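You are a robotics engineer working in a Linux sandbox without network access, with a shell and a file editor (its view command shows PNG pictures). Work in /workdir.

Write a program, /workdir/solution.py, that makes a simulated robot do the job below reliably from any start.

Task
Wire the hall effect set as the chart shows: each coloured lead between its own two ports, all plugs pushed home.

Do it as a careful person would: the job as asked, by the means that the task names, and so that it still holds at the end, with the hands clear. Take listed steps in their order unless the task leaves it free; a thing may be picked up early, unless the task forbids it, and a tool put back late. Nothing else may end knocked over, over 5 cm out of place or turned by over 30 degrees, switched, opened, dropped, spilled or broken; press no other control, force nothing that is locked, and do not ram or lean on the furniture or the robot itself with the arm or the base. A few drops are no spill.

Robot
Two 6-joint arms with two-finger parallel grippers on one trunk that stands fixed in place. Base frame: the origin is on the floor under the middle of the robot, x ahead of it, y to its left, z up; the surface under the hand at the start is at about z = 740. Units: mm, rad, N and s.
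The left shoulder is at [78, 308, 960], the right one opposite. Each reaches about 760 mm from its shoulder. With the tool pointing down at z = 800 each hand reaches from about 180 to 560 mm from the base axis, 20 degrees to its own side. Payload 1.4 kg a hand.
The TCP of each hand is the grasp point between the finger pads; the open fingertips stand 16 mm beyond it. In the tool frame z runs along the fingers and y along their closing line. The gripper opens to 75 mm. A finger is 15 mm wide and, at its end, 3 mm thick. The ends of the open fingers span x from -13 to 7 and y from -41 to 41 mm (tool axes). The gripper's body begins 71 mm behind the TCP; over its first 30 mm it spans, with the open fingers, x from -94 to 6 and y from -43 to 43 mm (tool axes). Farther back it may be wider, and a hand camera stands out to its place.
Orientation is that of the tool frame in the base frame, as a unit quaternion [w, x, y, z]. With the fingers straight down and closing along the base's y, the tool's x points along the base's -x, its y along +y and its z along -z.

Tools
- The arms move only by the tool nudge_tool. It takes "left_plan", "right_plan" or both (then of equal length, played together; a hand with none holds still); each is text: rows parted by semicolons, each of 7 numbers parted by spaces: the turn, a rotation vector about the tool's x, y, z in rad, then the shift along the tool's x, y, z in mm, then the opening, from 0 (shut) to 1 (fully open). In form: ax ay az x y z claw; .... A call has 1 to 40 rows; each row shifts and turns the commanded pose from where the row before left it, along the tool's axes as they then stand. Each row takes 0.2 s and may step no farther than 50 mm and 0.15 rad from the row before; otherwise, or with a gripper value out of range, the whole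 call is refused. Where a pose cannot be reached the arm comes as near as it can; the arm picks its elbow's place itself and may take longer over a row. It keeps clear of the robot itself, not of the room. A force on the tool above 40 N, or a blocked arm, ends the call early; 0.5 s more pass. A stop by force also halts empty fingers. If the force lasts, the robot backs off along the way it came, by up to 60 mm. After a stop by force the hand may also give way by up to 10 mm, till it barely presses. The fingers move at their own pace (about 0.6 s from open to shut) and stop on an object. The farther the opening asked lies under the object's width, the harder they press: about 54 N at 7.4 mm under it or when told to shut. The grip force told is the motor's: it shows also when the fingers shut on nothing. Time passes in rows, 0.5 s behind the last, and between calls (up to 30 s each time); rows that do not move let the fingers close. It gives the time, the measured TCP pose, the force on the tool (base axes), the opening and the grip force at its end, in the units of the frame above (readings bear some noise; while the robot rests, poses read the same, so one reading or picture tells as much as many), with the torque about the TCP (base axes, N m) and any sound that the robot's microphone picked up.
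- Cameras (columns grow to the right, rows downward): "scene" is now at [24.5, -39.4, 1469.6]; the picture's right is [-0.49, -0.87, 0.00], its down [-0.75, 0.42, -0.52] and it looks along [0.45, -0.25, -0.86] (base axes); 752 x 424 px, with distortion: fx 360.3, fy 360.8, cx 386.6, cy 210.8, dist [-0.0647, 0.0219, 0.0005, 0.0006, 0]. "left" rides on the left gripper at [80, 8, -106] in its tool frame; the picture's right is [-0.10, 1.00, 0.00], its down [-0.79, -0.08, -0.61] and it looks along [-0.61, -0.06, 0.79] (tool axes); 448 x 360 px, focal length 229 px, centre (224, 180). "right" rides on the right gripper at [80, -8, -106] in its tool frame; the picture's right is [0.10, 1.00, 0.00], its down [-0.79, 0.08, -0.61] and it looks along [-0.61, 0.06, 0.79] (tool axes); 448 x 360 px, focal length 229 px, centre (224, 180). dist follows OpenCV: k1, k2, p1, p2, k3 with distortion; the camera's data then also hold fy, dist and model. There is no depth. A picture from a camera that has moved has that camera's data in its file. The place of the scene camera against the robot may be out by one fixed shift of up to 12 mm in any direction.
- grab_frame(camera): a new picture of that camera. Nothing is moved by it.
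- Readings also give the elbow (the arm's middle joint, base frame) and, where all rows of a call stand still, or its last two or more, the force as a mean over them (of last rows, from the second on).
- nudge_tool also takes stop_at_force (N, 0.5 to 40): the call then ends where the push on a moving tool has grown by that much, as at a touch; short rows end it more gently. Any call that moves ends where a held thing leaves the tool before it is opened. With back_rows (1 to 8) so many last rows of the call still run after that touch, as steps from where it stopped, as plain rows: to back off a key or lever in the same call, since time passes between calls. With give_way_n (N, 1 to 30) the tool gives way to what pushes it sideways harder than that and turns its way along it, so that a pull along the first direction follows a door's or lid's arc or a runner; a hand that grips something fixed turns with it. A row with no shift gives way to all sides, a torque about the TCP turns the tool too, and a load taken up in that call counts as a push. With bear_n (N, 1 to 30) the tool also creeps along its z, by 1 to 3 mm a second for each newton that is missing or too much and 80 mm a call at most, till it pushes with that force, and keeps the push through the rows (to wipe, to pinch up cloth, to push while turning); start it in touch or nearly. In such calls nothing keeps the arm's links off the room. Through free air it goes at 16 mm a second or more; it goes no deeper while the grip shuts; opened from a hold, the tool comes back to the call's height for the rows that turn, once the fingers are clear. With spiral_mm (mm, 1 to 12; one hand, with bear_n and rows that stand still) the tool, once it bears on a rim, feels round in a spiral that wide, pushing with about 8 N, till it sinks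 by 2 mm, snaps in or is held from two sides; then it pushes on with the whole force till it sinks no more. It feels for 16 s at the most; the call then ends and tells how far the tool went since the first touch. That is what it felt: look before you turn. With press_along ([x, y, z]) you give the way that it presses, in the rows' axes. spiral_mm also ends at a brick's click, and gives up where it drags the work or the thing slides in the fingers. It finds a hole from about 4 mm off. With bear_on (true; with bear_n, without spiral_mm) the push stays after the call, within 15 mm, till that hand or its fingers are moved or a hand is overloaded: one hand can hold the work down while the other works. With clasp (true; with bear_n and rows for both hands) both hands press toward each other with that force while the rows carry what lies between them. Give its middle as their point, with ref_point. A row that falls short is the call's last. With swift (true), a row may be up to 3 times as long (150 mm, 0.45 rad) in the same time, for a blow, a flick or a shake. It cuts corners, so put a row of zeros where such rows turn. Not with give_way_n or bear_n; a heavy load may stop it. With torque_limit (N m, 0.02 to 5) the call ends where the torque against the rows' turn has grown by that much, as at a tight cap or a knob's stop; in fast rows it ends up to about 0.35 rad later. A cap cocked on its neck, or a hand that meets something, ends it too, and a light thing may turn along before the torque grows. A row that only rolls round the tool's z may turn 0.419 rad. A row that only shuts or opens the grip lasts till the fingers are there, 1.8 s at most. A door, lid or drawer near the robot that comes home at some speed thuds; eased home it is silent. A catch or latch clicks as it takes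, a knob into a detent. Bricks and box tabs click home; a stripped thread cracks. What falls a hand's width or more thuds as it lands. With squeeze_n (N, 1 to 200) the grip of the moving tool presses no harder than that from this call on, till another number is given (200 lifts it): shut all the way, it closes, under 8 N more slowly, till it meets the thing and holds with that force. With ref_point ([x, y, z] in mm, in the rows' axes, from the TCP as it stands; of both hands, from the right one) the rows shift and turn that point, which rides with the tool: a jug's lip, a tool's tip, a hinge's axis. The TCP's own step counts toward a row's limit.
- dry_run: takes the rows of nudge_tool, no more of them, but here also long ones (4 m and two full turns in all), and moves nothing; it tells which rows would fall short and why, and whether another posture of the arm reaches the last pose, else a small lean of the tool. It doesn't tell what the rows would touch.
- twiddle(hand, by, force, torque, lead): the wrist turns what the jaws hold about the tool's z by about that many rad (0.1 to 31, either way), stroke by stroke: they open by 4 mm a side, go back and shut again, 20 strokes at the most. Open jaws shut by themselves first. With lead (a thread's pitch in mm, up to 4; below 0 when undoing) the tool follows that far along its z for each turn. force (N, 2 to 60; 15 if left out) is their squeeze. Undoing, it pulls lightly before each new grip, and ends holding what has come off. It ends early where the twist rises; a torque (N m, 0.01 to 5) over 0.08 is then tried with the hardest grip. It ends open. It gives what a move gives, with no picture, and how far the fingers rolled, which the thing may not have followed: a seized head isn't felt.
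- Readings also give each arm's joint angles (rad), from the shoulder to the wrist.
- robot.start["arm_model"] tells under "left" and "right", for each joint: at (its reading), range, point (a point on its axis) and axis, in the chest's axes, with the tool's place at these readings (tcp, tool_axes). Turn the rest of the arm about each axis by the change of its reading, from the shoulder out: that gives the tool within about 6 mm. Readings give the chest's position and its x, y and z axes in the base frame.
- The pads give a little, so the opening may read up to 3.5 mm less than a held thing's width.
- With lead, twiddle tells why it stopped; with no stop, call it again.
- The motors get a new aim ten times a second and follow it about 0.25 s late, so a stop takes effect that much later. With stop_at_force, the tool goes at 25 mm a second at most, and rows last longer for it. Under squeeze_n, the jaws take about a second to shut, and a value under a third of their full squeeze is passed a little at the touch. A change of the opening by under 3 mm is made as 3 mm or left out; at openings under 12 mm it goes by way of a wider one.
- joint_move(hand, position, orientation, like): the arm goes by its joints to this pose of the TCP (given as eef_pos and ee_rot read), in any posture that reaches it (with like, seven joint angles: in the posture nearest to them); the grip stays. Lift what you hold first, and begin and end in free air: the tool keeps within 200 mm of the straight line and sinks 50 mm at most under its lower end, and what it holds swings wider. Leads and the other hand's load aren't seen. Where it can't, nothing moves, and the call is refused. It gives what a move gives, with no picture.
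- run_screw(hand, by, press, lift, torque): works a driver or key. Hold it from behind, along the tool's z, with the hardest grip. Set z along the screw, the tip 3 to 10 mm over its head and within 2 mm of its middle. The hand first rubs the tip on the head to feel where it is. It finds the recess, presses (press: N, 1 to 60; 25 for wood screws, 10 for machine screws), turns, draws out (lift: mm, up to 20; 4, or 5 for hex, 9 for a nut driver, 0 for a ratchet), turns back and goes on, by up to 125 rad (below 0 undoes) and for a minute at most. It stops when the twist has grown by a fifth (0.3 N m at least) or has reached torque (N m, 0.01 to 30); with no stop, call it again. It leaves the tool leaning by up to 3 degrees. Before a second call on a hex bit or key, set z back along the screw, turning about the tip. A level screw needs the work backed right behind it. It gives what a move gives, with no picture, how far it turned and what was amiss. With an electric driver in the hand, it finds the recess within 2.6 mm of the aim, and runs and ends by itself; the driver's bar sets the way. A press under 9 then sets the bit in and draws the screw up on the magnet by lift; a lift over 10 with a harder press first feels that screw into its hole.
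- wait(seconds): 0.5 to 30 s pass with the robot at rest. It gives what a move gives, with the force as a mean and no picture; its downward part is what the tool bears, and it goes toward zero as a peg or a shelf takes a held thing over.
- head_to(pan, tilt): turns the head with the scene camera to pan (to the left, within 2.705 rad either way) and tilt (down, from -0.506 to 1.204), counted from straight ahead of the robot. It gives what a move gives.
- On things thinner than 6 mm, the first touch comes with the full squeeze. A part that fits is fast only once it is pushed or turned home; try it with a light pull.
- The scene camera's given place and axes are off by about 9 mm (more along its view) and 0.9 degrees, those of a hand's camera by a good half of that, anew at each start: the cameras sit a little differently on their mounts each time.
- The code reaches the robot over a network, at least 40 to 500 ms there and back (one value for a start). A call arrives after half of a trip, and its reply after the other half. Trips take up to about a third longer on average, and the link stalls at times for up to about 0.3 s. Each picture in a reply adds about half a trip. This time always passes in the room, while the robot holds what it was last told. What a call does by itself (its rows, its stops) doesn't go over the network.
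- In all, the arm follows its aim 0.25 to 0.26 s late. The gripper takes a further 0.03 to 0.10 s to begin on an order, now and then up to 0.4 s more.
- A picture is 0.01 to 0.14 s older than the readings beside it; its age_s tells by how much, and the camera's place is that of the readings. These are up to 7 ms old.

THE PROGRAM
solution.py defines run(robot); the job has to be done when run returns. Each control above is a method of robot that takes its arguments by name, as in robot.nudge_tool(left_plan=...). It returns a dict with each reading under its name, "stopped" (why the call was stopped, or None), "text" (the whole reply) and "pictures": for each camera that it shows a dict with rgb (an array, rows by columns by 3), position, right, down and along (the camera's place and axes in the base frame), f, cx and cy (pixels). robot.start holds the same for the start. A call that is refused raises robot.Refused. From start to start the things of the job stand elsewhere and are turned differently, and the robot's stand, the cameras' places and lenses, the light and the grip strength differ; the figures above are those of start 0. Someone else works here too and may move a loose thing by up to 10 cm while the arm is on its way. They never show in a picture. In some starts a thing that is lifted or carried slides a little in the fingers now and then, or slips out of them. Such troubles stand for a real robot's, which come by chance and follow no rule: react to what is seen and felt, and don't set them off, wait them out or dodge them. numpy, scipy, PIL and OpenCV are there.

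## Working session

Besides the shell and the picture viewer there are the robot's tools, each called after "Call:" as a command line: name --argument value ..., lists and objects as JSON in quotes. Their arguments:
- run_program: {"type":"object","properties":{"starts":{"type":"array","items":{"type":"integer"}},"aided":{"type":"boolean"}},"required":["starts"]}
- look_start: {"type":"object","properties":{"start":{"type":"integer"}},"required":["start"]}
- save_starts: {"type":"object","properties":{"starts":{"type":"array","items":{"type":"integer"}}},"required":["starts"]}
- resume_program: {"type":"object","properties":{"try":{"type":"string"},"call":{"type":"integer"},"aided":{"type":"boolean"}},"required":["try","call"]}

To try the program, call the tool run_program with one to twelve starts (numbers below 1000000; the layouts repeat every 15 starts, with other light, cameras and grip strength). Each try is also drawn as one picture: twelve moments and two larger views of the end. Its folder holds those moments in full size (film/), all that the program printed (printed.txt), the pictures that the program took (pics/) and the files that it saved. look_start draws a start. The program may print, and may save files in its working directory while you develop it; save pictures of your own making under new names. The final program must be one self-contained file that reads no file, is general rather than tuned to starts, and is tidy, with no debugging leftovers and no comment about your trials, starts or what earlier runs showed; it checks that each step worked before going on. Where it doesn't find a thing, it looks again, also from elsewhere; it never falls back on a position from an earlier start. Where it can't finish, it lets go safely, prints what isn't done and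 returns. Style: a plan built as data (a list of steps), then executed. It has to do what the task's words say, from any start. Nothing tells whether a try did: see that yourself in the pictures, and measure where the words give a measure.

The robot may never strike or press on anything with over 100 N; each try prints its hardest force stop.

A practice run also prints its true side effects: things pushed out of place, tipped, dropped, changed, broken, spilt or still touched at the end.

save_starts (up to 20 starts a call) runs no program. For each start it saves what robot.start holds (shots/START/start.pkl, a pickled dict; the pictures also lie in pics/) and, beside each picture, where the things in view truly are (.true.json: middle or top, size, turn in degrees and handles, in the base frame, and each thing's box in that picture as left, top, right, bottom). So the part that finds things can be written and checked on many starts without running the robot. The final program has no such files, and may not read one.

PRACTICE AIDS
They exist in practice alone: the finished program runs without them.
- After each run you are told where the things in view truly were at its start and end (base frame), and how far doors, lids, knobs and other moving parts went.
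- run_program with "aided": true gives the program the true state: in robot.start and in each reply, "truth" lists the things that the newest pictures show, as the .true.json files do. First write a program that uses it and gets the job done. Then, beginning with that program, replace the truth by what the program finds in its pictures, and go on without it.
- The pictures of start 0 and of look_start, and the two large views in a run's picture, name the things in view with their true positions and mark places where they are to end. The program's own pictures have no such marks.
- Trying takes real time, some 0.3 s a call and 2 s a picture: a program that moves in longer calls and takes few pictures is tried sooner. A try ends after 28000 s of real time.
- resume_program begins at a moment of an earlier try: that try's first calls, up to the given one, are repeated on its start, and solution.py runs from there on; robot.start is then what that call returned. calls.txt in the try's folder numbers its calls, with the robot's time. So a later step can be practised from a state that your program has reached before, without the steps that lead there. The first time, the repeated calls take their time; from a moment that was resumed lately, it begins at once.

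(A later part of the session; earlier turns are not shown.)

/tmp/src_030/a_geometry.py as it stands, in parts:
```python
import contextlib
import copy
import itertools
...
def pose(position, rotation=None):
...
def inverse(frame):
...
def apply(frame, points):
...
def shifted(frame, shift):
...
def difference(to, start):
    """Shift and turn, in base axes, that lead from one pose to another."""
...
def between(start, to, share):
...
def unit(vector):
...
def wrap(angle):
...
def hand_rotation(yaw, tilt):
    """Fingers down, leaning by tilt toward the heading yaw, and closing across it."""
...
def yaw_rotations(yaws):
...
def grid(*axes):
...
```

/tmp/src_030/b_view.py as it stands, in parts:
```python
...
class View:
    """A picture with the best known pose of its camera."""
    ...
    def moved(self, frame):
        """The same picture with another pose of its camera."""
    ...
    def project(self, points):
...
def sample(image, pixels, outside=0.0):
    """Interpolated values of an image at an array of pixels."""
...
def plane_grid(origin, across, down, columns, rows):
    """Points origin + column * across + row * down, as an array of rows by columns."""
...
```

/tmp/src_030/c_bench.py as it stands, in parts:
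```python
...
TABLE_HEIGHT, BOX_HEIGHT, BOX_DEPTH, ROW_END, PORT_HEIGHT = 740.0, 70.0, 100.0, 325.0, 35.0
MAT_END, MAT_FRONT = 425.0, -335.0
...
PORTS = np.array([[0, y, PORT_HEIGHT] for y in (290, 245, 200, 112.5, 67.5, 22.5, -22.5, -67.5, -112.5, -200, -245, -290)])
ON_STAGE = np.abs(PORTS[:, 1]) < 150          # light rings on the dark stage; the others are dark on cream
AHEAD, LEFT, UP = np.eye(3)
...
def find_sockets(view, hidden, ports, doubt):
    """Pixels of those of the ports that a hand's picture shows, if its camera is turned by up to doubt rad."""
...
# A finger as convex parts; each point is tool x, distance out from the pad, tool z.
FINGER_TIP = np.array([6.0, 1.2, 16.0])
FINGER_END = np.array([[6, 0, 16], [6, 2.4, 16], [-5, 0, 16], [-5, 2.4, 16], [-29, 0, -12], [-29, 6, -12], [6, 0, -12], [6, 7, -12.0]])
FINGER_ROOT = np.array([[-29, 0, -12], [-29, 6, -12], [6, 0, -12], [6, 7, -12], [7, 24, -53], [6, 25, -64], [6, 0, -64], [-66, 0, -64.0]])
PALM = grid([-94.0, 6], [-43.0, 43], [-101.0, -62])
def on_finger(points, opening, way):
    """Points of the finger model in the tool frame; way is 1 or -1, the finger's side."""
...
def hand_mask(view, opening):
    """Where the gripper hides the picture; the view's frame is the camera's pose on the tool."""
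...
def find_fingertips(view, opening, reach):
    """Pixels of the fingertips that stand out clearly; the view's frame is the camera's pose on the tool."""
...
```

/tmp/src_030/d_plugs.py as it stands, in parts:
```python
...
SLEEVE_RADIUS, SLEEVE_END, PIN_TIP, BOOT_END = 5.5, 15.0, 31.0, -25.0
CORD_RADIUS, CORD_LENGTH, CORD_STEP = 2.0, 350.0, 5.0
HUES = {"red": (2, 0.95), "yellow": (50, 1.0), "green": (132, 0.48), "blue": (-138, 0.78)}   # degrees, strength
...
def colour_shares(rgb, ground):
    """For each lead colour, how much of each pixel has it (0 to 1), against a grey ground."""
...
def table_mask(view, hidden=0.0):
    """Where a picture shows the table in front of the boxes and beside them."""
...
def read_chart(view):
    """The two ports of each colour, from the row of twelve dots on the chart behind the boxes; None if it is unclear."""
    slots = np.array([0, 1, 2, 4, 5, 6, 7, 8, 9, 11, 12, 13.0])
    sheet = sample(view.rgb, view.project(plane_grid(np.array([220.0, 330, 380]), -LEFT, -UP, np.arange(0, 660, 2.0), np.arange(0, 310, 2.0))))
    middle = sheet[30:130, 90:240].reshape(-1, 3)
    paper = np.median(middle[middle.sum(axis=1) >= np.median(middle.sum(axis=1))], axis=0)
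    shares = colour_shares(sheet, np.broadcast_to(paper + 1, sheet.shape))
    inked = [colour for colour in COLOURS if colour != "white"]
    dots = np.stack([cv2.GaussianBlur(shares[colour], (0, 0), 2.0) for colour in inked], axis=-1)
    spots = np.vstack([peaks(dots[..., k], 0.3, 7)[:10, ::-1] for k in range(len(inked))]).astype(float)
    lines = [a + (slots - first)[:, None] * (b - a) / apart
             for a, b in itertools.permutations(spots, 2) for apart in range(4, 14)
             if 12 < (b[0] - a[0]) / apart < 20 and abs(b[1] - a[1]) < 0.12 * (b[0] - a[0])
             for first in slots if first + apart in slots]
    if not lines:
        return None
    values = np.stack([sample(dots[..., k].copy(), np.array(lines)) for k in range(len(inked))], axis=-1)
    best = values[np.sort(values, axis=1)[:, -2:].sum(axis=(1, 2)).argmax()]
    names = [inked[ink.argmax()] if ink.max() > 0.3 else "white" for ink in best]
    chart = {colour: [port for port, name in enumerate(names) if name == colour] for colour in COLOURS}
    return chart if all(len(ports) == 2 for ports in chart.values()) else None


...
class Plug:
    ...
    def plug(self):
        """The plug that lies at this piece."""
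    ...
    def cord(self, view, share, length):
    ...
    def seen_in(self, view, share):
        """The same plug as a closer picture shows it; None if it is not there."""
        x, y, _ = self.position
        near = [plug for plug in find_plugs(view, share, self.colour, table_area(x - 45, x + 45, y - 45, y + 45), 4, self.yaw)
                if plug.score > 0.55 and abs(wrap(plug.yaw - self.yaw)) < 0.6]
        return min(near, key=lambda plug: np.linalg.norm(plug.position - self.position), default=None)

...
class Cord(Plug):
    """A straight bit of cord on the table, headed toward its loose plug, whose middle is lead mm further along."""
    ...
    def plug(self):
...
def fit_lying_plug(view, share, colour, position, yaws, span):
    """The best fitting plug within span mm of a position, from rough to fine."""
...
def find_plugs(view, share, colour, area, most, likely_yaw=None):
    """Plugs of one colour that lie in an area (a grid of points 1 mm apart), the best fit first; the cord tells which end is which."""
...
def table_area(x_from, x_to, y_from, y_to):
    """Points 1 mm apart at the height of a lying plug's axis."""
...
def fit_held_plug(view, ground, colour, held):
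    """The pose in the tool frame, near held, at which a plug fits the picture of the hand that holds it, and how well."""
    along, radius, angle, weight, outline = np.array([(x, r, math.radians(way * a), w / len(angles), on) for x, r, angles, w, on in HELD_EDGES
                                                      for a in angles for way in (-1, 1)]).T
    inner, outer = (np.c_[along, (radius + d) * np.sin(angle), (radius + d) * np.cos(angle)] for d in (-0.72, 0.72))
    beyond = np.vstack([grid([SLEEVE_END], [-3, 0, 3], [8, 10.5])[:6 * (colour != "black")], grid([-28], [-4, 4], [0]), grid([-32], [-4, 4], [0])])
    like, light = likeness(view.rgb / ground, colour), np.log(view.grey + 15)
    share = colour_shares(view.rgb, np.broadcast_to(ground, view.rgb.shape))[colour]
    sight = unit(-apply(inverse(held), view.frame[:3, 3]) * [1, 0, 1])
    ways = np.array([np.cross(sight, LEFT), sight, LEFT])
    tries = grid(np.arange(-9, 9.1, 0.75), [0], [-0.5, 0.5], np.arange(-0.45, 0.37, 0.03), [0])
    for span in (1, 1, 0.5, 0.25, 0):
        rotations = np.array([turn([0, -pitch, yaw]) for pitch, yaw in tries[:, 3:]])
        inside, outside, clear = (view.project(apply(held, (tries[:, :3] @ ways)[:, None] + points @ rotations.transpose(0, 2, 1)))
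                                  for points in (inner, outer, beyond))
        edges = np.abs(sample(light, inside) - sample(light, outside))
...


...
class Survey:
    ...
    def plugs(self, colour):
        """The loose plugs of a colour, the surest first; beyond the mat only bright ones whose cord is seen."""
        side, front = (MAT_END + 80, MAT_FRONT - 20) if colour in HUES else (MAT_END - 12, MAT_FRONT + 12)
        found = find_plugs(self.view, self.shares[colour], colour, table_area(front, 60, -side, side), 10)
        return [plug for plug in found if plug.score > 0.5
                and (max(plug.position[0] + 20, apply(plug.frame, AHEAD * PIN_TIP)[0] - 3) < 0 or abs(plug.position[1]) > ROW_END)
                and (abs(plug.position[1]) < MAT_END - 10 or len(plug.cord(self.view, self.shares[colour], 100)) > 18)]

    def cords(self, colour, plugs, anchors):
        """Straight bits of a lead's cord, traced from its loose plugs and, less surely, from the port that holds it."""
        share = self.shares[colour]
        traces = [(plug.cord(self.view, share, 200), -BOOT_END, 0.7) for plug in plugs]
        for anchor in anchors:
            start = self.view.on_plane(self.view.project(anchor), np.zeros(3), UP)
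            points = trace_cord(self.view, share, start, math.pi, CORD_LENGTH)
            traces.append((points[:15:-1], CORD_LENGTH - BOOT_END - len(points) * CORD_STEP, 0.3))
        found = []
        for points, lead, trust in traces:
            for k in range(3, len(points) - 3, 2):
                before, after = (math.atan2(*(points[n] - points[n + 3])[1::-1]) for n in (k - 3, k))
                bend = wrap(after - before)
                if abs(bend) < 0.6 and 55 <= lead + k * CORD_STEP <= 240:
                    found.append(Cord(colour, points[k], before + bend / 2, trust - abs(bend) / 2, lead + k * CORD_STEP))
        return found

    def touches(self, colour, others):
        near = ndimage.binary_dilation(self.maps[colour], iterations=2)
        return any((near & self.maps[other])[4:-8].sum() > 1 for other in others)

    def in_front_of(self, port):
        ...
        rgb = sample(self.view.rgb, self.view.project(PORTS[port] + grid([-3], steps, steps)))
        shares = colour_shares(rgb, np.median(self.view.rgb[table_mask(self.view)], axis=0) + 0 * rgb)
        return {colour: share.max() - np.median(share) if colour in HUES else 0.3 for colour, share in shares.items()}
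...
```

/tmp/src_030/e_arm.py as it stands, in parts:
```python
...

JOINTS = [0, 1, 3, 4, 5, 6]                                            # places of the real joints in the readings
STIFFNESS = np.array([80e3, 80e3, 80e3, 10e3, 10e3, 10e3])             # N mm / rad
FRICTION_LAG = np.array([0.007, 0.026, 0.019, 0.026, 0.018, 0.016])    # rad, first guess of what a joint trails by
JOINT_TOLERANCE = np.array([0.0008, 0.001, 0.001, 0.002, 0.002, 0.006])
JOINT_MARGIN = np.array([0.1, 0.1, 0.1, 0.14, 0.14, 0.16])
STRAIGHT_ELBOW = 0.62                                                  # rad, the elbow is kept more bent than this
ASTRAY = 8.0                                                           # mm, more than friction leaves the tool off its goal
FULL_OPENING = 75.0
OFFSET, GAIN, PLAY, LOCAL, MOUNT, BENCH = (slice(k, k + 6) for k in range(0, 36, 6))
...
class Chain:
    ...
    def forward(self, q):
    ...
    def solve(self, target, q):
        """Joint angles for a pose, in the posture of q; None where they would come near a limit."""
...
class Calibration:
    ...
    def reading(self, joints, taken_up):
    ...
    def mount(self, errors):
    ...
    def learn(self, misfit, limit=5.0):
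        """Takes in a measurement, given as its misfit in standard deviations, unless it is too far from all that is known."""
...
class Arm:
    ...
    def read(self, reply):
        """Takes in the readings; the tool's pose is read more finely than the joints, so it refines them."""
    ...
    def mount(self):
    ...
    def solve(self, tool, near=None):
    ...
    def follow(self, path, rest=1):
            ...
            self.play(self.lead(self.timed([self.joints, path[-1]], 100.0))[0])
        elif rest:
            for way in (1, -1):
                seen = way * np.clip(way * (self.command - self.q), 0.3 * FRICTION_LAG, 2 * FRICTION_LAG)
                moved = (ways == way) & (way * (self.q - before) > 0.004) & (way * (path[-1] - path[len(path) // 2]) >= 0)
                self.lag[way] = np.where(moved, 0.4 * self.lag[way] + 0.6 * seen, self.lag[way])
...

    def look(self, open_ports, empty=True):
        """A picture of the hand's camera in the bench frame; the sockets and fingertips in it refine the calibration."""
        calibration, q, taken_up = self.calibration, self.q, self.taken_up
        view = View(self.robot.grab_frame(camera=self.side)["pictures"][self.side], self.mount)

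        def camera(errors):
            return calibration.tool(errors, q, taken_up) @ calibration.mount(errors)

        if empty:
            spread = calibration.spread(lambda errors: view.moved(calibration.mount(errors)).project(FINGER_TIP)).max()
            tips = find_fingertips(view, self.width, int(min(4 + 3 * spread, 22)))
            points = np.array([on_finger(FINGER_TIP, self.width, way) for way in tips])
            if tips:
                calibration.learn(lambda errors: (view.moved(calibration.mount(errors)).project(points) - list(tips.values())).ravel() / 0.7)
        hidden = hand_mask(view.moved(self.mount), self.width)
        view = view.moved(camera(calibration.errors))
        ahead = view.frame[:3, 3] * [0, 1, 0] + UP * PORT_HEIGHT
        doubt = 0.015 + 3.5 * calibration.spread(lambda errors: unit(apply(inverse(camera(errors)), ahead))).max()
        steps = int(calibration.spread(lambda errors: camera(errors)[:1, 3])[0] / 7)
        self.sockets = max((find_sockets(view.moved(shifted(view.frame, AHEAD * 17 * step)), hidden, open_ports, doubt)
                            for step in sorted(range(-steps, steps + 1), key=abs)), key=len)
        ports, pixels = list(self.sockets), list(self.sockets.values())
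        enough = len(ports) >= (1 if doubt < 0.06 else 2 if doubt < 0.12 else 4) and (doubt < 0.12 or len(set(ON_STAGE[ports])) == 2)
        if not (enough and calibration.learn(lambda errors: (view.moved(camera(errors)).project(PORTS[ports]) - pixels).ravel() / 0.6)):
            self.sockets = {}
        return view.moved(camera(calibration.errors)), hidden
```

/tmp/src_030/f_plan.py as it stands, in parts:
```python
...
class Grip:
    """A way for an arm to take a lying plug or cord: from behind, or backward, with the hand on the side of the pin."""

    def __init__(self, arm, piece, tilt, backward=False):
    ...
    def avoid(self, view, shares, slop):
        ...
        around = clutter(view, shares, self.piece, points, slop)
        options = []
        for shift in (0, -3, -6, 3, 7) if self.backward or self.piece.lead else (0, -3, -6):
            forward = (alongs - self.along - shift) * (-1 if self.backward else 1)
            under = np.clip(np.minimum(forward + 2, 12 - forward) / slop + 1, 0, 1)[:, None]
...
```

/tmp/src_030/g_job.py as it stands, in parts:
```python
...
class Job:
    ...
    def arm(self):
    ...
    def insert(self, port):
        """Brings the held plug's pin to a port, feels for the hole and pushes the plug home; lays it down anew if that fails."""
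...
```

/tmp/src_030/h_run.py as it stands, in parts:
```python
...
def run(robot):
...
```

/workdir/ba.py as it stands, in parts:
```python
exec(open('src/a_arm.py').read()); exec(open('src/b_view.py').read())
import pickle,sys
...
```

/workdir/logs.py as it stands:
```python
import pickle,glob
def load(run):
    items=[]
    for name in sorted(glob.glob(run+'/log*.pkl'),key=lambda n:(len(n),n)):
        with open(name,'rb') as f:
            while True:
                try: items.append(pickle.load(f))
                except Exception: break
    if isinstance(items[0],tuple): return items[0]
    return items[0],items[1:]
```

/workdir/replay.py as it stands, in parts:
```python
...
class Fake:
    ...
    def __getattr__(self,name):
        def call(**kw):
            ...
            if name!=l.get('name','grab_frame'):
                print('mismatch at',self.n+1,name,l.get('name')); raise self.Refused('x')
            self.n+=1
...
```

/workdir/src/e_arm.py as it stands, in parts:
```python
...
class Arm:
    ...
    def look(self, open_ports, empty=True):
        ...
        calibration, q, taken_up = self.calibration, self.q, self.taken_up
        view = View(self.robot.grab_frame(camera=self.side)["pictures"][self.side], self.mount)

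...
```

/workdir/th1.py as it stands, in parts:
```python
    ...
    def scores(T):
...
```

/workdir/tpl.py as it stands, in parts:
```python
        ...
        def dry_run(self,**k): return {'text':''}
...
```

```bash
cd /workdir; awk 'length>120' src/*.py | wc -l; awk 'length>120 {print FILENAME":"FNR":"length": "$0}' src/a* src/b* src/c* src/d* src/e* src/f* | sed 's/^src\///'
```

```text
90
b_view.py:61:126:     values = cv2.remap(image, block, None, cv2.INTER_LINEAR, borderMode=cv2.BORDER_CONSTANT, borderValue=[float(outside)] * 4)
c_bench.py:9:123: PORTS = np.array([[0, y, PORT_HEIGHT] for y in (290, 245, 200, 112.5, 67.5, 22.5, -22.5, -67.5, -112.5, -200, -245, -290)])
c_bench.py:30:125:     return np.vstack([points for points, _ in patches]), np.concatenate([[light] * len(points) for points, light in patches])
c_bench.py:42:131:         points = probes @ yaw_rotations(tries[:, 2]).transpose(0, 2, 1) + np.c_[tries[:, :2], [TABLE_HEIGHT] * len(tries)][:, None]
c_bench.py:114:135: FINGER_END = np.array([[6, 0, 16], [6, 2.4, 16], [-5, 0, 16], [-5, 2.4, 16], [-29, 0, -12], [-29, 6, -12], [6, 0, -12], [6, 7, -12.0]])
c_bench.py:115:138: FINGER_ROOT = np.array([[-29, 0, -12], [-29, 6, -12], [6, 0, -12], [6, 7, -12], [7, 24, -53], [6, 25, -64], [6, 0, -64], [-66, 0, -64.0]])
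d_plugs.py:58:121:     """The two ports of each colour, from the row of twelve dots on the chart behind the boxes; None if it is unclear."""
d_plugs.py:60:143:     sheet = sample(view.rgb, view.project(plane_grid(np.array([220.0, 330, 380]), -LEFT, -UP, np.arange(0, 660, 2.0), np.arange(0, 310, 2.0))))
d_plugs.py:164:130:         return f"{self.colour} {self.name} at {self.position[0]:.0f}, {self.position[1]:.0f}, turned {math.degrees(self.yaw):.0f}"
d_plugs.py:182:126:         near = [plug for plug in find_plugs(view, share, self.colour, table_area(x - 45, x + 45, y - 45, y + 45), 4, self.yaw)
d_plugs.py:206:124:         probes = grid(np.arange(-12, 13, 4.0), [-5, -0.7, 0.7, 5], [0]) @ yaw_rotations(self.yaw + turns).transpose(0, 2, 1)
d_plugs.py:210:128:         return Cord(self.colour, middles[best], self.yaw + turns[best], scores[best], self.lead) if scores[best] > 0.5 else None
d_plugs.py:234:135:     """Plugs of one colour that lie in an area (a grid of points 1 mm apart), the best fit first; the cord tells which end is which."""
d_plugs.py:249:133:             plugs += [plug, fit_lying_plug(view, share, colour, plug.position, plug.yaw + math.pi + np.linspace(-0.2, 0.2, 3), 10.0)]
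d_plugs.py:252:128:         if all(abs(along) > 30 or abs(aside) > 8 for along, aside, _ in (apply(inverse(k.frame), plug.position) for k in kept)):
d_plugs.py:263:130:     """How much of other things lies at a grid of points around a plug or cord (given in its frame); its shadow does not count."""
d_plugs.py:274:130: # The edges of a held plug: place along it, radius, degrees to both sides of its top, weight, and whether they are on its outline.
d_plugs.py:289:122:     """The pose in the tool frame, near held, at which a plug fits the picture of the hand that holds it, and how well."""
d_plugs.py:290:142:     along, radius, angle, weight, outline = np.array([(x, r, math.radians(way * a), w / len(angles), on) for x, r, angles, w, on in HELD_EDGES
d_plugs.py:293:147:     beyond = np.vstack([grid([SLEEVE_END], [-3, 0, 3], [8, 10.5])[:6 * (colour != "black")], grid([-28], [-4, 4], [0]), grid([-32], [-4, 4], [0])])
d_plugs.py:301:131:         inside, outside, clear = (view.project(apply(held, (tries[:, :3] @ ways)[:, None] + points @ rotations.transpose(0, 2, 1)))
d_plugs.py:304:133:         steps = np.where((outline == 0) | ((along > 14) & (colour not in HUES)), edges, sample(like, inside) - sample(like, outside))
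d_plugs.py:305:150:         fits = (0.55 * steps / (np.abs(steps) + 0.4) + 0.45 * edges / (edges + 0.4)) @ weight / weight.sum() - 0.04 * sample(share, clear).sum(axis=1)
d_plugs.py:312:137: # The edges of a plug seen from its side: points along and aside of its middle, how far they rise toward the camera, the way out, weight.
d_plugs.py:320:122:     """How far the plug in a port stands out from home, in a picture from over the row; None if it is not seen clearly."""
d_plugs.py:327:128:         step = np.linalg.norm(((inside - outside) / (inside + outside + 40).mean(axis=-1, keepdims=True)).mean(axis=2), axis=-1)
d_plugs.py:348:130:                 and (max(plug.position[0] + 20, apply(plug.frame, AHEAD * PIN_TIP)[0] - 3) < 0 or abs(plug.position[1]) > ROW_END)
d_plugs.py:365:121:                     found.append(Cord(colour, points[k], before + bend / 2, trust - abs(bend) / 2, lead + k * CORD_STEP))
d_plugs.py:373:135:         """How much each colour stands out right in front of a port; black and white do not show against the boxes, and get a guess."""
e_arm.py:11:124: ASTRAY = 8.0                                                           # mm, more than friction leaves the tool off its goal
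e_arm.py:15:132:                      [0.002, 0.0015, 0.0015, 0.003, 0.003, 0.003], [4, 4, 4, 0.007, 0.007, 0.007], [22, 18, 3, 0.001, 0.001, 0.018]]
e_arm.py:82:132:         return (joints - errors[OFFSET] - errors[LOCAL] + errors[GAIN] * self.middle + errors[PLAY] * taken_up) / (1 + errors[GAIN])
e_arm.py:106:126:         """Takes in a measurement, given as its misfit in standard deviations, unless it is too far from all that is known."""
e_arm.py:108:127:         fit = least_squares(lambda z: np.r_[z, misfit(self.errors + root @ z)], np.zeros(len(root)), method="lm", max_nfev=400)
e_arm.py:127:129:         self.middle = self.chain.solve(pose([430, self.outward * 170, 800], hand_rotation(0, 0.5)), [0.3, 0.4, 1.9, 0.4, 1.6, 0])
e_arm.py:128:127:         self.parked = self.chain.solve(pose([230, self.outward * 480, 980], hand_rotation(self.outward * 0.6, 0)), self.middle)
e_arm.py:193:133:             amiss = self.reply["stopped"] or next((line for line in self.reply["text"].splitlines() if "out of reach" in line), None)
e_arm.py:217:121:         """Commands that make the joints follow a path, each ahead of it by its lag, and the way each joint goes last."""
e_arm.py:231:138:         """Follows a path of joint angles. Where it comes to rest, it goes again if it is astray, or else learns the joints' lags anew."""
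e_arm.py:235:123:         if rest and np.linalg.norm(difference(self.chain.forward(self.joints), self.chain.forward(path[-1]))[:3]) > ASTRAY:
e_arm.py:241:122:                 moved = (ways == way) & (way * (self.q - before) > 0.004) & (way * (path[-1] - path[len(path) // 2]) >= 0)
e_arm.py:255:121:                 straight = self.chain.solve(pose(between(*ends, share)[:3, 3], self.chain.forward(plain)[:3, :3]), plain)
e_arm.py:281:141:         readings = [self.calibration.reading(joints, 0) for joints in path[1::-(-len(path) // 30)]] + [self.calibration.reading(path[-1], 0)]
e_arm.py:282:121:         return "fall short" not in self.robot.dry_run(**{self.side + "_plan": ";".join(self.rows(readings, 20))})["text"]
e_arm.py:312:135:         self.calibration.learn(lambda errors: apply(self.calibration.tool(errors, q, taken_up), FINGER_TIP * [1, 0, 1])[2:] / 1.2, 3.0)
e_arm.py:317:121:         """A picture of the hand's camera in the bench frame; the sockets and fingertips in it refine the calibration."""
e_arm.py:329:141:                 calibration.learn(lambda errors: (view.moved(calibration.mount(errors)).project(points) - list(tips.values())).ravel() / 0.7)
e_arm.py:338:133:         enough = len(ports) >= (1 if doubt < 0.06 else 2 if doubt < 0.12 else 4) and (doubt < 0.12 or len(set(ON_STAGE[ports])) == 2)
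e_arm.py:339:136:         if not (enough and calibration.learn(lambda errors: (view.moved(camera(errors)).project(PORTS[ports]) - pixels).ravel() / 0.6)):
f_plan.py:15:124:     edges = [np.vstack([FINGER_END[:4], FINGER_ROOT[:4]]), np.vstack([FINGER_END[[6, 7, 4, 5]], FINGER_ROOT[[7, 5, 6, 4]]])]
f_plan.py:19:123:     boxes = (x > -margin) & (np.abs(y) < ROW_END + margin) & (z < BOX_HEIGHT + margin + 45 * ((np.abs(y) < 25) & (x > 25)))
f_plan.py:43:122:         """The piece's pose in the tool frame once the fingers, standing on the table, have closed on it and lifted it."""
f_plan.py:74:132:             sides = [min((10 * np.max(around * under * (way * asides > radius) * np.clip((gap + 2 - way * asides) / slop + 1, 0, 1))
f_plan.py:75:129:                           + 6 * math.exp((radius - gap) / 1.7) + 0.02 * gap, gap) for gap in radius + np.array([2.5, 3.5, 5, 7]))
f_plan.py:84:124:     """The tool's pose with the held plug's pin so deep in a port, the hand rolled about the pin and leant about its tip."""
f_plan.py:105:130:     """Where on the box's front to put the pin next, from weighted guesses at the hole's place and the places that were missed."""
f_plan.py:107:124:     belief = sum(weight * (1 + np.sum(((shifts - guess) / [1.3, 1.8]) ** 2, axis=1) / 4) ** -3 for guess, weight in guesses)
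f_plan.py:138:123:     poses = [pose(place + UP * height, hand_rotation(yaw, tilt)) for height, tilt in ((200, 0.7), (340, 0.95), (465, 1.2))]
```

```bash
cd /workdir; cat > same.py <<'EOF'
# same.py RUN(030_65) [srcdir] : replays a logged try and compares the calls' arguments
import glob,sys
from logs import load
run_name=sys.argv[1]; src=sys.argv[2] if len(sys.argv)>2 else 'src'
for _f in sorted(glob.glob(src+'/*.py')): exec(compile(open(_f).read(),_f,'exec'))
st,LOG=load('runs/'+run_name.replace('_','_start'))
calls=[l for l in LOG if l['kind'] in('call','pic')]
class Done(BaseException): pass
def nums(v):
    if isinstance(v,str):
        try: return np.array([float(x) for x in v.replace(';',' ').split()])
        except ValueError: return np.array([len(v)])
    return np.ravel(v).astype(float)
class Fake:
    class Refused(Exception): pass
    start=st; n=0; worst=0
    def __getattr__(self,name):
        def call(**kw):
            l=calls[self.n]
            if name!=l.get('name','grab_frame'):
                print('mismatch at',self.n+1,name,l.get('name')); raise Done()
            self.n+=1
            if l['kind']=='pic': return dict(pictures={l['cam']:l['pic']},text='')
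            for k,v in kw.items():
                a,b=nums(v),nums(l['kw'].get(k,[]))
                d=np.abs(a-b).max() if a.shape==b.shape else 99
                if d>0.05: print('differs at',self.n,name,k,d); raise Done()
                self.worst=max(self.worst,d)
            return l['reply']
        return call
f=Fake()
try: run(f)
except Done: pass
print(run_name,'calls',f.n,'of',len(calls),'worst',f.worst)
EOF
nproc; time (for s in 64 65 68; do OMP_NUM_THREADS=1 OPENBLAS_NUM_THREADS=1 python3 same.py 030_$s | tail -2 & done; wait)
```

```text
2
blue lead: the blue plug at -147, 79, turned 53 lies too close to another cord
030_64 calls 516 of 517 worst 0
green lead: the plug stands in port GUARD short of home
030_65 calls 558 of 559 worst 0
white lead: the plug stands in port PROBE short of home
030_68 calls 503 of 504 worst 0
real	1m14.273s
user	2m23.013s
sys	0m1.335s
```

```bash
cd /workdir; cat > ed.py <<'EOF'
def edit(path, *pairs):
    s = open(path).read()
    for old, new in zip(pairs[::2], pairs[1::2]):
        assert s.count(old) == 1, (path, s.count(old), old)
        s = s.replace(old, new)
    open(path, 'w').write(s)
EOF
cat > /tmp/t1.py <<'EOF'
import sys; sys.path.insert(0, '/workdir')
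from ed import edit
edit('src/a_geometry.py',
'''import contextlib
''', '''"""Wires the hall effect set: each coloured lead between the two ports that the chart shows for it.

The scene camera finds the boxes, the chart and the loose plugs. Each arm calibrates itself on the sockets with its
own camera. A tangled lead is first lifted clear of the others. Each plug is then taken from the table, brought to its
port, felt into the hole and pushed until it snaps in. In the end the hands' cameras check that all plugs are home.
Units are mm, rad and N.
"""

import collections
import contextlib
''')
edit('src/b_view.py',
'''    values = cv2.remap(image, block, None, cv2.INTER_LINEAR, borderMode=cv2.BORDER_CONSTANT, borderValue=[float(outside)] * 4)
''', '''    border = [float(outside)] * 4
    values = cv2.remap(image, block, None, cv2.INTER_LINEAR, borderMode=cv2.BORDER_CONSTANT, borderValue=border)
''')
edit('src/c_bench.py',
'''PORTS = np.array([[0, y, PORT_HEIGHT] for y in (290, 245, 200, 112.5, 67.5, 22.5, -22.5, -67.5, -112.5, -200, -245, -290)])
''', '''PORTS = grid([0], [290, 245, 200, 112.5, 67.5, 22.5, -22.5, -67.5, -112.5, -200, -245, -290], [PORT_HEIGHT])
''',
'''    return np.vstack([points for points, _ in patches]), np.concatenate([[light] * len(points) for points, light in patches])
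''', '''    lights = np.concatenate([[light] * len(points) for points, light in patches])
    return np.vstack([points for points, _ in patches]), lights
''',
'''        points = probes @ yaw_rotations(tries[:, 2]).transpose(0, 2, 1) + np.c_[tries[:, :2], [TABLE_HEIGHT] * len(tries)][:, None]
''', '''        origins = np.c_[tries[:, :2], [TABLE_HEIGHT] * len(tries)]
        points = probes @ yaw_rotations(tries[:, 2]).transpose(0, 2, 1) + origins[:, None]
''',
'''FINGER_END = np.array([[6, 0, 16], [6, 2.4, 16], [-5, 0, 16], [-5, 2.4, 16], [-29, 0, -12], [-29, 6, -12], [6, 0, -12], [6, 7, -12.0]])
FINGER_ROOT = np.array([[-29, 0, -12], [-29, 6, -12], [6, 0, -12], [6, 7, -12], [7, 24, -53], [6, 25, -64], [6, 0, -64], [-66, 0, -64.0]])
''', '''FINGER_WAIST = np.array([[-29, 0, -12], [-29, 6, -12], [6, 0, -12], [6, 7, -12.0]])
FINGER_END = np.vstack([[[6, 0, 16], [6, 2.4, 16], [-5, 0, 16], [-5, 2.4, 16]], FINGER_WAIST])
FINGER_ROOT = np.vstack([FINGER_WAIST, [[7, 24, -53], [6, 25, -64], [6, 0, -64], [-66, 0, -64]]])
''')
edit('src/d_plugs.py',
'''    """The two ports of each colour, from the row of twelve dots on the chart behind the boxes; None if it is unclear."""
''', '''    """The two ports of each colour, from the row of twelve dots on the chart behind the boxes; None if unclear."""
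''',
'''    sheet = sample(view.rgb, view.project(plane_grid(np.array([220.0, 330, 380]), -LEFT, -UP, np.arange(0, 660, 2.0), np.arange(0, 310, 2.0))))
''', '''    upright = plane_grid(np.array([220.0, 330, 380]), -LEFT, -UP, np.arange(0, 660, 2.0), np.arange(0, 310, 2.0))
    sheet = sample(view.rgb, view.project(upright))
''',
'''    shares = colour_shares(sheet, np.broadcast_to(paper + 1, sheet.shape))
''', '''    shares = colour_shares(sheet, paper + 1)
''',
'''        return f"{self.colour} {self.name} at {self.position[0]:.0f}, {self.position[1]:.0f}, turned {math.degrees(self.yaw):.0f}"
''', '''        x, y, _ = self.position
        return f"{self.colour} {self.name} at {x:.0f}, {y:.0f}, turned {math.degrees(self.yaw):.0f}"
''',
'''        near = [plug for plug in find_plugs(view, share, self.colour, table_area(x - 45, x + 45, y - 45, y + 45), 4, self.yaw)
                if plug.score > 0.55 and abs(wrap(plug.yaw - self.yaw)) < 0.6]
''', '''        found = find_plugs(view, share, self.colour, table_area(x - 45, x + 45, y - 45, y + 45), 4, self.yaw)
        near = [plug for plug in found if plug.score > 0.55 and abs(wrap(plug.yaw - self.yaw)) < 0.6]
''',
'''        probes = grid(np.arange(-12, 13, 4.0), [-5, -0.7, 0.7, 5], [0]) @ yaw_rotations(self.yaw + turns).transpose(0, 2, 1)
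''', '''        rotations = yaw_rotations(self.yaw + turns)
        probes = grid(np.arange(-12, 13, 4.0), [-5, -0.7, 0.7, 5], [0]) @ rotations.transpose(0, 2, 1)
''',
'''        return Cord(self.colour, middles[best], self.yaw + turns[best], scores[best], self.lead) if scores[best] > 0.5 else None
''', '''        cord = Cord(self.colour, middles[best], self.yaw + turns[best], scores[best], self.lead)
        return cord if cord.score > 0.5 else None
''',
'''    """Plugs of one colour that lie in an area (a grid of points 1 mm apart), the best fit first; the cord tells which end is which."""
''', '''    """Plugs of one colour that lie in an area of the table, the best fit first; the cord tells which end is which."""
''',
'''            plugs += [plug, fit_lying_plug(view, share, colour, plug.position, plug.yaw + math.pi + np.linspace(-0.2, 0.2, 3), 10.0)]
''', '''            reversed_yaws = plug.yaw + math.pi + np.linspace(-0.2, 0.2, 3)
            plugs += [plug, fit_lying_plug(view, share, colour, plug.position, reversed_yaws, 10.0)]
''',
'''        if all(abs(along) > 30 or abs(aside) > 8 for along, aside, _ in (apply(inverse(k.frame), plug.position) for k in kept)):
''', '''        offsets = [apply(inverse(better.frame), plug.position) for better in kept]
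        if all(abs(along) > 30 or abs(aside) > 8 for along, aside, _ in offsets):
''',
'''    """How much of other things lies at a grid of points around a plug or cord (given in its frame); its shadow does not count."""
''', '''    """How much of other things, shadows aside, lies at a grid of points in the frame of a plug or cord."""
''',
'''# The edges of a held plug: place along it, radius, degrees to both sides of its top, weight, and whether they are on its outline.
''', '''# The edges of a held plug: place along it, radius, degrees to both sides of its top, weight, whether on its outline.
''',
'''    """The pose in the tool frame, near held, at which a plug fits the picture of the hand that holds it, and how well."""
    along, radius, angle, weight, outline = np.array([(x, r, math.radians(way * a), w / len(angles), on) for x, r, angles, w, on in HELD_EDGES
                                                      for a in angles for way in (-1, 1)]).T
''', '''    """The pose in the tool frame, near held, at which a plug fits the picture of its hand, and how well it fits."""
    along, radius, angle, weight, outline = np.array([
        (x, r, math.radians(way * a), w / len(angles), on)
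        for x, r, angles, w, on in HELD_EDGES for a in angles for way in (-1, 1)]).T
''',
'''    beyond = np.vstack([grid([SLEEVE_END], [-3, 0, 3], [8, 10.5])[:6 * (colour != "black")], grid([-28], [-4, 4], [0]), grid([-32], [-4, 4], [0])])
''', '''    beyond = grid([-28, -32], [-4, 4], [0])
    if colour != "black":
        beyond = np.vstack([grid([SLEEVE_END], [-3, 0, 3], [8, 10.5]), beyond])
    by_light = (outline == 0) | ((along > 14) & (colour not in HUES))
''',
'''    share = colour_shares(view.rgb, np.broadcast_to(ground, view.rgb.shape))[colour]
''', '''    share = colour_shares(view.rgb, ground)[colour]
''',
'''        inside, outside, clear = (view.project(apply(held, (tries[:, :3] @ ways)[:, None] + points @ rotations.transpose(0, 2, 1)))
''', '''        origins = (tries[:, :3] @ ways)[:, None]
        inside, outside, clear = (view.project(apply(held, origins + points @ rotations.transpose(0, 2, 1)))
''',
'''        steps = np.where((outline == 0) | ((along > 14) & (colour not in HUES)), edges, sample(like, inside) - sample(like, outside))
        fits = (0.55 * steps / (np.abs(steps) + 0.4) + 0.45 * edges / (edges + 0.4)) @ weight / weight.sum() - 0.04 * sample(share, clear).sum(axis=1)
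''', '''        steps = np.where(by_light, edges, sample(like, inside) - sample(like, outside))
        fits = ((0.55 * steps / (np.abs(steps) + 0.4) + 0.45 * edges / (edges + 0.4)) @ weight / weight.sum()
                - 0.04 * sample(share, clear).sum(axis=1))
''',
'''# The edges of a plug seen from its side: points along and aside of its middle, how far they rise toward the camera, the way out, weight.
''', '''# The edges of a plug seen from its side: their points (along, aside, toward the camera), the way out of it, weight.
''',
'''    """How far the plug in a port stands out from home, in a picture from over the row; None if it is not seen clearly."""
''', '''    """How far the plug in a port stands out from home, in a picture from over the row; None if it is unclear."""
''',
'''        step = np.linalg.norm(((inside - outside) / (inside + outside + 40).mean(axis=-1, keepdims=True)).mean(axis=2), axis=-1)
''', '''        contrast = (inside - outside) / (inside + outside + 40).mean(axis=-1, keepdims=True)
        step = np.linalg.norm(contrast.mean(axis=2), axis=-1)
''',
'''        found = find_plugs(self.view, self.shares[colour], colour, table_area(front, 60, -side, side), 10)
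        return [plug for plug in found if plug.score > 0.5
                and (max(plug.position[0] + 20, apply(plug.frame, AHEAD * PIN_TIP)[0] - 3) < 0 or abs(plug.position[1]) > ROW_END)
                and (abs(plug.position[1]) < MAT_END - 10 or len(plug.cord(self.view, self.shares[colour], 100)) > 18)]
''', '''        share = self.shares[colour]

        def is_loose(plug):
            x, y, _ = plug.position
            off_boxes = max(x + 20, apply(plug.frame, AHEAD * PIN_TIP)[0] - 3) < 0 or abs(y) > ROW_END
            return off_boxes and (abs(y) < MAT_END - 10 or len(plug.cord(self.view, share, 100)) > 18)

        found = find_plugs(self.view, share, colour, table_area(front, 60, -side, side), 10)
        return [plug for plug in found if plug.score > 0.5 and is_loose(plug)]
''',
'''                bend = wrap(after - before)
                if abs(bend) < 0.6 and 55 <= lead + k * CORD_STEP <= 240:
                    found.append(Cord(colour, points[k], before + bend / 2, trust - abs(bend) / 2, lead + k * CORD_STEP))
''', '''                bend, to_plug = wrap(after - before), lead + k * CORD_STEP
                if abs(bend) < 0.6 and 55 <= to_plug <= 240:
                    found.append(Cord(colour, points[k], before + bend / 2, trust - abs(bend) / 2, to_plug))
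''',
'''    def touches(self, colour, others):
''', '''    def touches(self, colour, others):
        """Whether a lead crosses or lies against one of the other colours."""
''',
'''        """How much each colour stands out right in front of a port; black and white do not show against the boxes, and get a guess."""
''', '''        """How much each colour shows right in front of a port; black and white are lost there, and get a guess."""
''',
'''np.median(self.view.rgb[table_mask(self.view)], axis=0) + 0 * rgb)''', '''np.median(self.view.rgb[table_mask(self.view)], axis=0))''')
edit('src/e_arm.py',
'''JOINTS = [0, 1, 3, 4, 5, 6]                                            # places of the real joints in the readings
STIFFNESS = np.array([80e3, 80e3, 80e3, 10e3, 10e3, 10e3])             # N mm / rad
FRICTION_LAG = np.array([0.007, 0.026, 0.019, 0.026, 0.018, 0.016])    # rad, first guess of what a joint trails by
''', '''JOINTS = [0, 1, 3, 4, 5, 6]                                            # places of the real joints in the readings
STIFFNESS = np.array([80e3, 80e3, 80e3, 10e3, 10e3, 10e3])             # N mm / rad
FRICTION_LAG = np.array([0.007, 0.026, 0.019, 0.026, 0.018, 0.016])    # first guess of what a joint trails by
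''',
'''STRAIGHT_ELBOW = 0.62                                                  # rad, the elbow is kept more bent than this
ASTRAY = 8.0                                                           # mm, more than friction leaves the tool off its goal
''', '''STRAIGHT_ELBOW = 0.62                                                  # the elbow is kept more bent than this
ASTRAY = 8.0                                                           # more than friction keeps the tool off its goal
''',
'''                     [0.002, 0.0015, 0.0015, 0.003, 0.003, 0.003], [4, 4, 4, 0.007, 0.007, 0.007], [22, 18, 3, 0.001, 0.001, 0.018]]
''', '''                     [0.002, 0.0015, 0.0015, 0.003, 0.003, 0.003],
                     [4, 4, 4, 0.007, 0.007, 0.007], [22, 18, 3, 0.001, 0.001, 0.018]]
''',
'''        return (joints - errors[OFFSET] - errors[LOCAL] + errors[GAIN] * self.middle + errors[PLAY] * taken_up) / (1 + errors[GAIN])
''', '''        scaled = joints - errors[OFFSET] - errors[LOCAL] + errors[GAIN] * self.middle + errors[PLAY] * taken_up
        return scaled / (1 + errors[GAIN])
''',
'''        """Takes in a measurement, given as its misfit in standard deviations, unless it is too far from all that is known."""
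''', '''        """Takes in a measurement, given as its misfit in standard deviations, unless it belies what is known."""
''',
'''        fit = least_squares(lambda z: np.r_[z, misfit(self.errors + root @ z)], np.zeros(len(root)), method="lm", max_nfev=400)
''', '''        fit = least_squares(lambda z: np.r_[z, misfit(self.errors + root @ z)], np.zeros(len(root)),
                            method="lm", max_nfev=400)
''',
'''        self.middle = self.chain.solve(pose([430, self.outward * 170, 800], hand_rotation(0, 0.5)), [0.3, 0.4, 1.9, 0.4, 1.6, 0])
        self.parked = self.chain.solve(pose([230, self.outward * 480, 980], hand_rotation(self.outward * 0.6, 0)), self.middle)
''', '''        at_work = pose([430, self.outward * 170, 800], hand_rotation(0, 0.5))
        out_of_view = pose([230, self.outward * 480, 980], hand_rotation(self.outward * 0.6, 0))
        self.middle = self.chain.solve(at_work, [0.3, 0.4, 1.9, 0.4, 1.6, 0])
        self.parked = self.chain.solve(out_of_view, self.middle)
''',
'''            amiss = self.reply["stopped"] or next((line for line in self.reply["text"].splitlines() if "out of reach" in line), None)
''', '''            lines = self.reply["text"].splitlines()
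            amiss = self.reply["stopped"] or next((line for line in lines if "out of reach" in line), None)
''',
'''        """Commands that make the joints follow a path, each ahead of it by its lag, and the way each joint goes last."""
''', '''        """Commands that make the joints follow a path, each ahead of it by its lag, and the way each goes last."""
''',
'''        """Follows a path of joint angles. Where it comes to rest, it goes again if it is astray, or else learns the joints' lags anew."""
''', '''        """Follows a path of joint angles; at rest, it goes again if it is astray, or else learns the lags anew."""
''',
'''        if rest and np.linalg.norm(difference(self.chain.forward(self.joints), self.chain.forward(path[-1]))[:3]) > ASTRAY:
''', '''        off = difference(self.chain.forward(self.joints), self.chain.forward(path[-1]))[:3]
        if rest and np.linalg.norm(off) > ASTRAY:
''',
'''        elif rest:
            for way in (1, -1):
''', '''        elif rest:
            second_half = path[-1] - path[len(path) // 2]
            for way in (1, -1):
''',
'''(way * (path[-1] - path[len(path) // 2]) >= 0)''', '''(way * second_half >= 0)''',
'''                straight = self.chain.solve(pose(between(*ends, share)[:3, 3], self.chain.forward(plain)[:3, :3]), plain)
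''', '''                on_line = pose(between(*ends, share)[:3, 3], self.chain.forward(plain)[:3, :3])
                straight = self.chain.solve(on_line, plain)
''',
'''        readings = [self.calibration.reading(joints, 0) for joints in path[1::-(-len(path) // 30)]] + [self.calibration.reading(path[-1], 0)]
        return "fall short" not in self.robot.dry_run(**{self.side + "_plan": ";".join(self.rows(readings, 20))})["text"]
''', '''        stride = math.ceil(len(path) / 30)
        rows = self.rows([self.calibration.reading(joints, 0) for joints in [*path[1::stride], path[-1]]], 20)
        return "fall short" not in self.robot.dry_run(**{self.side + "_plan": ";".join(rows)})["text"]
''',
'''        self.calibration.learn(lambda errors: apply(self.calibration.tool(errors, q, taken_up), FINGER_TIP * [1, 0, 1])[2:] / 1.2, 3.0)
''', '''        calibration = self.calibration
        calibration.learn(lambda errors: apply(calibration.tool(errors, q, taken_up), BETWEEN_TIPS)[2:] / 1.2, 3.0)
''')
s = open('src/e_arm.py').read()
s = s[:s.index('    def look(self')] + '''    def look(self, open_ports, empty=True):
        """A picture of the hand's camera in the bench frame, and where the hand hides it; it refines the calibration."""
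        view = View(self.robot.grab_frame(camera=self.side)["pictures"][self.side], self.mount)
        if empty:
            self.learn_fingertips(view)
        hidden = hand_mask(view.moved(self.mount), self.width)
        self.sockets = self.learn_sockets(view, hidden, open_ports)
        return view.moved(self.camera(self.calibration.errors)), hidden

    def camera(self, errors):
        return self.calibration.tool(errors, self.q, self.taken_up) @ self.calibration.mount(errors)

    def learn_fingertips(self, view):
        """Refines the camera's pose on the tool by the fingertips in its picture."""
        def expected(errors, points):
            return view.moved(self.calibration.mount(errors)).project(points)

        spread = self.calibration.spread(lambda errors: expected(errors, FINGER_TIP)).max()
        tips = find_fingertips(view, self.width, int(min(4 + 3 * spread, 22)))
        points, pixels = np.array([on_finger(FINGER_TIP, self.width, way) for way in tips]), list(tips.values())
        if tips:
            self.calibration.learn(lambda errors: (expected(errors, points) - pixels).ravel() / 0.7)

    def learn_sockets(self, view, hidden, open_ports):
        """Refines the calibration by the open sockets in a picture; gives the pixels of those that it has used."""
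        calibration = self.calibration
        view = view.moved(self.camera(calibration.errors))
        ahead = view.frame[:3, 3] * [0, 1, 0] + UP * PORT_HEIGHT
        doubt = 0.015 + 3.5 * calibration.spread(lambda errors: unit(apply(inverse(self.camera(errors)), ahead))).max()
        steps = int(calibration.spread(lambda errors: self.camera(errors)[:1, 3])[0] / 7)
        sockets = max((find_sockets(view.moved(shifted(view.frame, AHEAD * 17 * step)), hidden, open_ports, doubt)
                       for step in sorted(range(-steps, steps + 1), key=abs)), key=len)
        ports, pixels = list(sockets), list(sockets.values())

        def misfit(errors):
            return (view.moved(self.camera(errors)).project(PORTS[ports]) - pixels).ravel() / 0.6

        if doubt < 0.12:
            enough = len(ports) >= (1 if doubt < 0.06 else 2)
        else:
            enough = len(ports) >= 4 and len(set(ON_STAGE[ports])) == 2
        return sockets if enough and calibration.learn(misfit) else {}
'''
s = s.replace('''"""A picture of the hand's camera in the bench frame, and where the hand hides it; it refines the calibration."""''', '''"""A picture of the hand's camera in the bench frame and where the hand hides it; refines the calibration."""''')
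open('src/e_arm.py', 'w').write(s)
edit('src/c_bench.py', '''FINGER_TIP = np.array([6.0, 1.2, 16.0])
''', '''FINGER_TIP = np.array([6.0, 1.2, 16.0])
BETWEEN_TIPS = FINGER_TIP * [1, 0, 1]
''')
edit('src/f_plan.py',
'''    edges = [np.vstack([FINGER_END[:4], FINGER_ROOT[:4]]), np.vstack([FINGER_END[[6, 7, 4, 5]], FINGER_ROOT[[7, 5, 6, 4]]])]
    finger = (edges[0] * shares + edges[1] * (1 - shares)).reshape(-1, 3)
''', '''    lower = np.vstack([FINGER_END[:4], FINGER_ROOT[:4]])
    upper = np.vstack([FINGER_END[[6, 7, 4, 5]], FINGER_ROOT[[7, 5, 6, 4]]])
    finger = (lower * shares + upper * (1 - shares)).reshape(-1, 3)
''',
'''    boxes = (x > -margin) & (np.abs(y) < ROW_END + margin) & (z < BOX_HEIGHT + margin + 45 * ((np.abs(y) < 25) & (x > 25)))
''', '''    under_probe = (np.abs(y) < 25) & (x > 25)
    boxes = (x > -margin) & (np.abs(y) < ROW_END + margin) & (z < BOX_HEIGHT + margin + 45 * under_probe)
''',
'''    """A way for an arm to take a lying plug or cord: from behind, or backward, with the hand on the side of the pin."""
''', '''    """A way for an arm to take a lying plug or cord: from behind, or backward, with the hand on the pin's side."""
''',
'''        """The piece's pose in the tool frame once the fingers, standing on the table, have closed on it and lifted it."""
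        tool = self.tool() if tool is None else shifted(tool, -UP * apply(tool, FINGER_TIP * [1, 0, 1])[2])
''', '''        """The piece's pose in the tool frame once the fingers, standing on the table, have taken and lifted it."""
        tool = self.tool() if tool is None else shifted(tool, -UP * apply(tool, BETWEEN_TIPS)[2])
''',
'''        options = []
        for shift in (0, -3, -6, 3, 7) if self.backward or self.piece.lead else (0, -3, -6):
''', '''
        def finger_risk(under, way, gap):
            swept = (way * asides > radius) * np.clip((gap + 2 - way * asides) / slop + 1, 0, 1)
            return 10 * np.max(around * under * swept) + 6 * math.exp((radius - gap) / 1.7) + 0.02 * gap

        options, gaps = [], radius + np.array([2.5, 3.5, 5, 7])
        for shift in (0, -3, -6, 3, 7) if self.backward or self.piece.lead else (0, -3, -6):
''',
'''            sides = [min((10 * np.max(around * under * (way * asides > radius) * np.clip((gap + 2 - way * asides) / slop + 1, 0, 1))
                          + 6 * math.exp((radius - gap) / 1.7) + 0.02 * gap, gap) for gap in radius + np.array([2.5, 3.5, 5, 7]))
                     for way in (1, -1)]
''', '''            sides = [min((finger_risk(under, way, gap), gap) for gap in gaps) for way in (1, -1)]
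''',
'''    """The tool's pose with the held plug's pin so deep in a port, the hand rolled about the pin and leant about its tip."""
''', '''    """The tool's pose with the held plug's pin so deep in a port, rolled about the pin and leant about its tip."""
''',
'''    """Where on the box's front to put the pin next, from weighted guesses at the hole's place and the places that were missed."""
''', '''    """Where on the box's front to put the pin next, from weighted guesses at the hole and the places that missed."""
''',
'''    belief = sum(weight * (1 + np.sum(((shifts - guess) / [1.3, 1.8]) ** 2, axis=1) / 4) ** -3 for guess, weight in guesses)
''', '''    belief = sum(weight * (1 + np.sum(((shifts - guess) / [1.3, 1.8]) ** 2, axis=1) / 4) ** -3
                 for guess, weight in guesses)
''',
'''    poses = [pose(place + UP * height, hand_rotation(yaw, tilt)) for height, tilt in ((200, 0.7), (340, 0.95), (465, 1.2))]
    return [p for p in poses if arm.solve(p) is not None]
''', '''    stages = ((200, 0.7), (340, 0.95), (465, 1.2))
    poses = [pose(place + UP * height, hand_rotation(yaw, tilt)) for height, tilt in stages]
    return [raised for raised in poses if arm.solve(raised) is not None]
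''')
EOF
python3 /tmp/t1.py; awk 'length>120 {print FILENAME":"FNR":"length": "$0}' src/*.py | sed 's/^src\///'; grep -n 'FINGER_TIP \*' src/*.py
```

```text
g_job.py:7:128: PIN_WAYS = (((-26, 25), (-12, 25), (-7, 0)),           # depth and height of a pin that goes over any cord in front of its port,
g_job.py:108:131:         return sum(other.colour == piece.colour and np.linalg.norm(other.position - piece.position) < 20 for other in self.mishaps)
g_job.py:111:136:         """Surveys the table, also from elsewhere while no plug of a colour is seen; gives the pieces by which its lead can be taken."""
g_job.py:143:122:                 found.append((grip.cost + reach[1] + np.linalg.norm(PORTS[port] - grip.piece.position) / 150, grip, port))
g_job.py:149:135:         options = grid(np.arange(max(365 - distance, MAT_FRONT + 70), -104, 15.0), np.arange(-360, 361, 15.0), [0, -0.45, 0.45, -1, 1])
g_job.py:152:134:         costs = (sum(self.seen.crowding(colour, points + ahead * along) * weight for along, weight in ((-22, 10), (-6, 22), (12, 10)))
g_job.py:156:134:                  + sum(0.6 * (np.linalg.norm(points - place.position, axis=1) < 35) for place in self.laid if place.colour == colour))
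g_job.py:161:128:             if allowed(place) and any(Grip(arm, Plug(colour, points[k] - LEFT * arm.outward * 30 + AHEAD * 10, place.yaw), tilt)
g_job.py:184:132:         """Actions that lift a lead clear by a held plug, lay the other where it can be taken, and deliver or set down the first."""
g_job.py:189:136:             ends = [(down.piece.position, (self.set_down, down)) for down in itertools.islice(self.settings_down(grip, port), 0, 30, 6)]
g_job.py:224:148:                     if any(uncrossed(a.piece.position, b.piece.position, p, q) and uncrossed(PORTS[p], b.piece.position, p, q) for b, q in choices)]
g_job.py:236:129:                 actions = len(ports) == 2 and not grip.piece.lead and self.plan_lift(grip, ports) or self.plan_shift(grip, ports)
g_job.py:239:127:         raise Trouble(f"no hand can take the {colour} lead" if grips else f"no part of the {colour} lead is seen within reach")
g_job.py:244:121:         """Takes a lying plug or cord: looks at it from above, sets the fingertips on the table beside it, and closes."""
g_job.py:263:122:         arm.move(shifted(grip.tool(32), -heading(grip.piece.yaw + math.pi * grip.backward) * 3), grip.tool(15), speed=120)
g_job.py:298:122:         for back, dip in options[2 if self.grip.piece.lead else self.grip.backward:] if tool[2, 3] < CARRY_HEIGHT else []:
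g_job.py:312:126:         """Lifts the held cord until its plug hangs free, and lets it down so that the plug comes to lie ahead of the hand."""
g_job.py:314:135:         hanging = [shifted(arm.tool, UP * (cord.lead + 15)), shifted(grip.tool(cord.lead + 35), heading(cord.yaw) * (cord.trail + 10))]
g_job.py:333:129:         """Brings the held plug's pin to a port, feels for the hole and pushes the plug home; lays it down anew if that fails."""
g_job.py:346:121:             self.bring(*(aimed(self.held, port, roll, depth, shift + bias + [0, over]) for depth, over in way), speed=70)
g_job.py:411:125:         suspects = [(abs(PORTS[other, 1] - PORTS[port, 1]) / 200 - signs[colour] + 0.6 * self.unplugged.count(colour), other)
g_job.py:412:134:                     for colour in COLOURS if port not in self.chart[colour] for other in self.filled.intersection(self.chart[colour])]
g_job.py:419:130:         """Unplugs a lead whose other end cannot be got into its port, and lifts it clear so that it untwists and is laid anew."""
g_job.py:449:134:         """Looks at the sockets and at how the plug now sits in the fingers; false if that is unclear or they have lost its sleeve."""
g_job.py:461:122:         """Pushes the held plug toward a port (below 0: pulls it), perhaps wiggling it; gives how deep its pin then is."""
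g_job.py:462:128:         leans = [(0, 0), *(wiggle * heading(angle)[:2] for angle in np.arange(9) * math.pi / 4), (0, 0)] if wiggle else [(0, 0)]
g_job.py:465:134:             self.arm.press([aimed(self.held, port, roll, depth + 3 * way, shift, (pitch - SAG * force, yaw)) for pitch, yaw in leans],
g_job.py:472:141:         """Whether the pin, which has met something at that depth, gives way to a push, as it does in the hole and not on the box's front."""
g_job.py:521:130:         if self.is_holding() and all(np.linalg.norm(self.pin_in(port) - AHEAD * 12) > 16 for port in self.standing | self.filled):
g_job.py:531:123:         """Orders the leads: those whose plugs lie nearest to the boxes, and would be covered by the others, come first."""
g_job.py:534:123:             self.order.sort(key=lambda colour: -min([plug.position[0] for plug in survey.plugs(colour)[:2]], default=-500))
g_job.py:552:124:         """How far the plugs in neighbouring ports stand out beyond the deepest of them, for those that are seen clearly."""
src/c_bench.py:116:BETWEEN_TIPS = FINGER_TIP * [1, 0, 1]
src/g_job.py:278:            self.arm.press([grip.tool()], -UP, 2.5, FINGER_TIP * [1, 0, 1])
```

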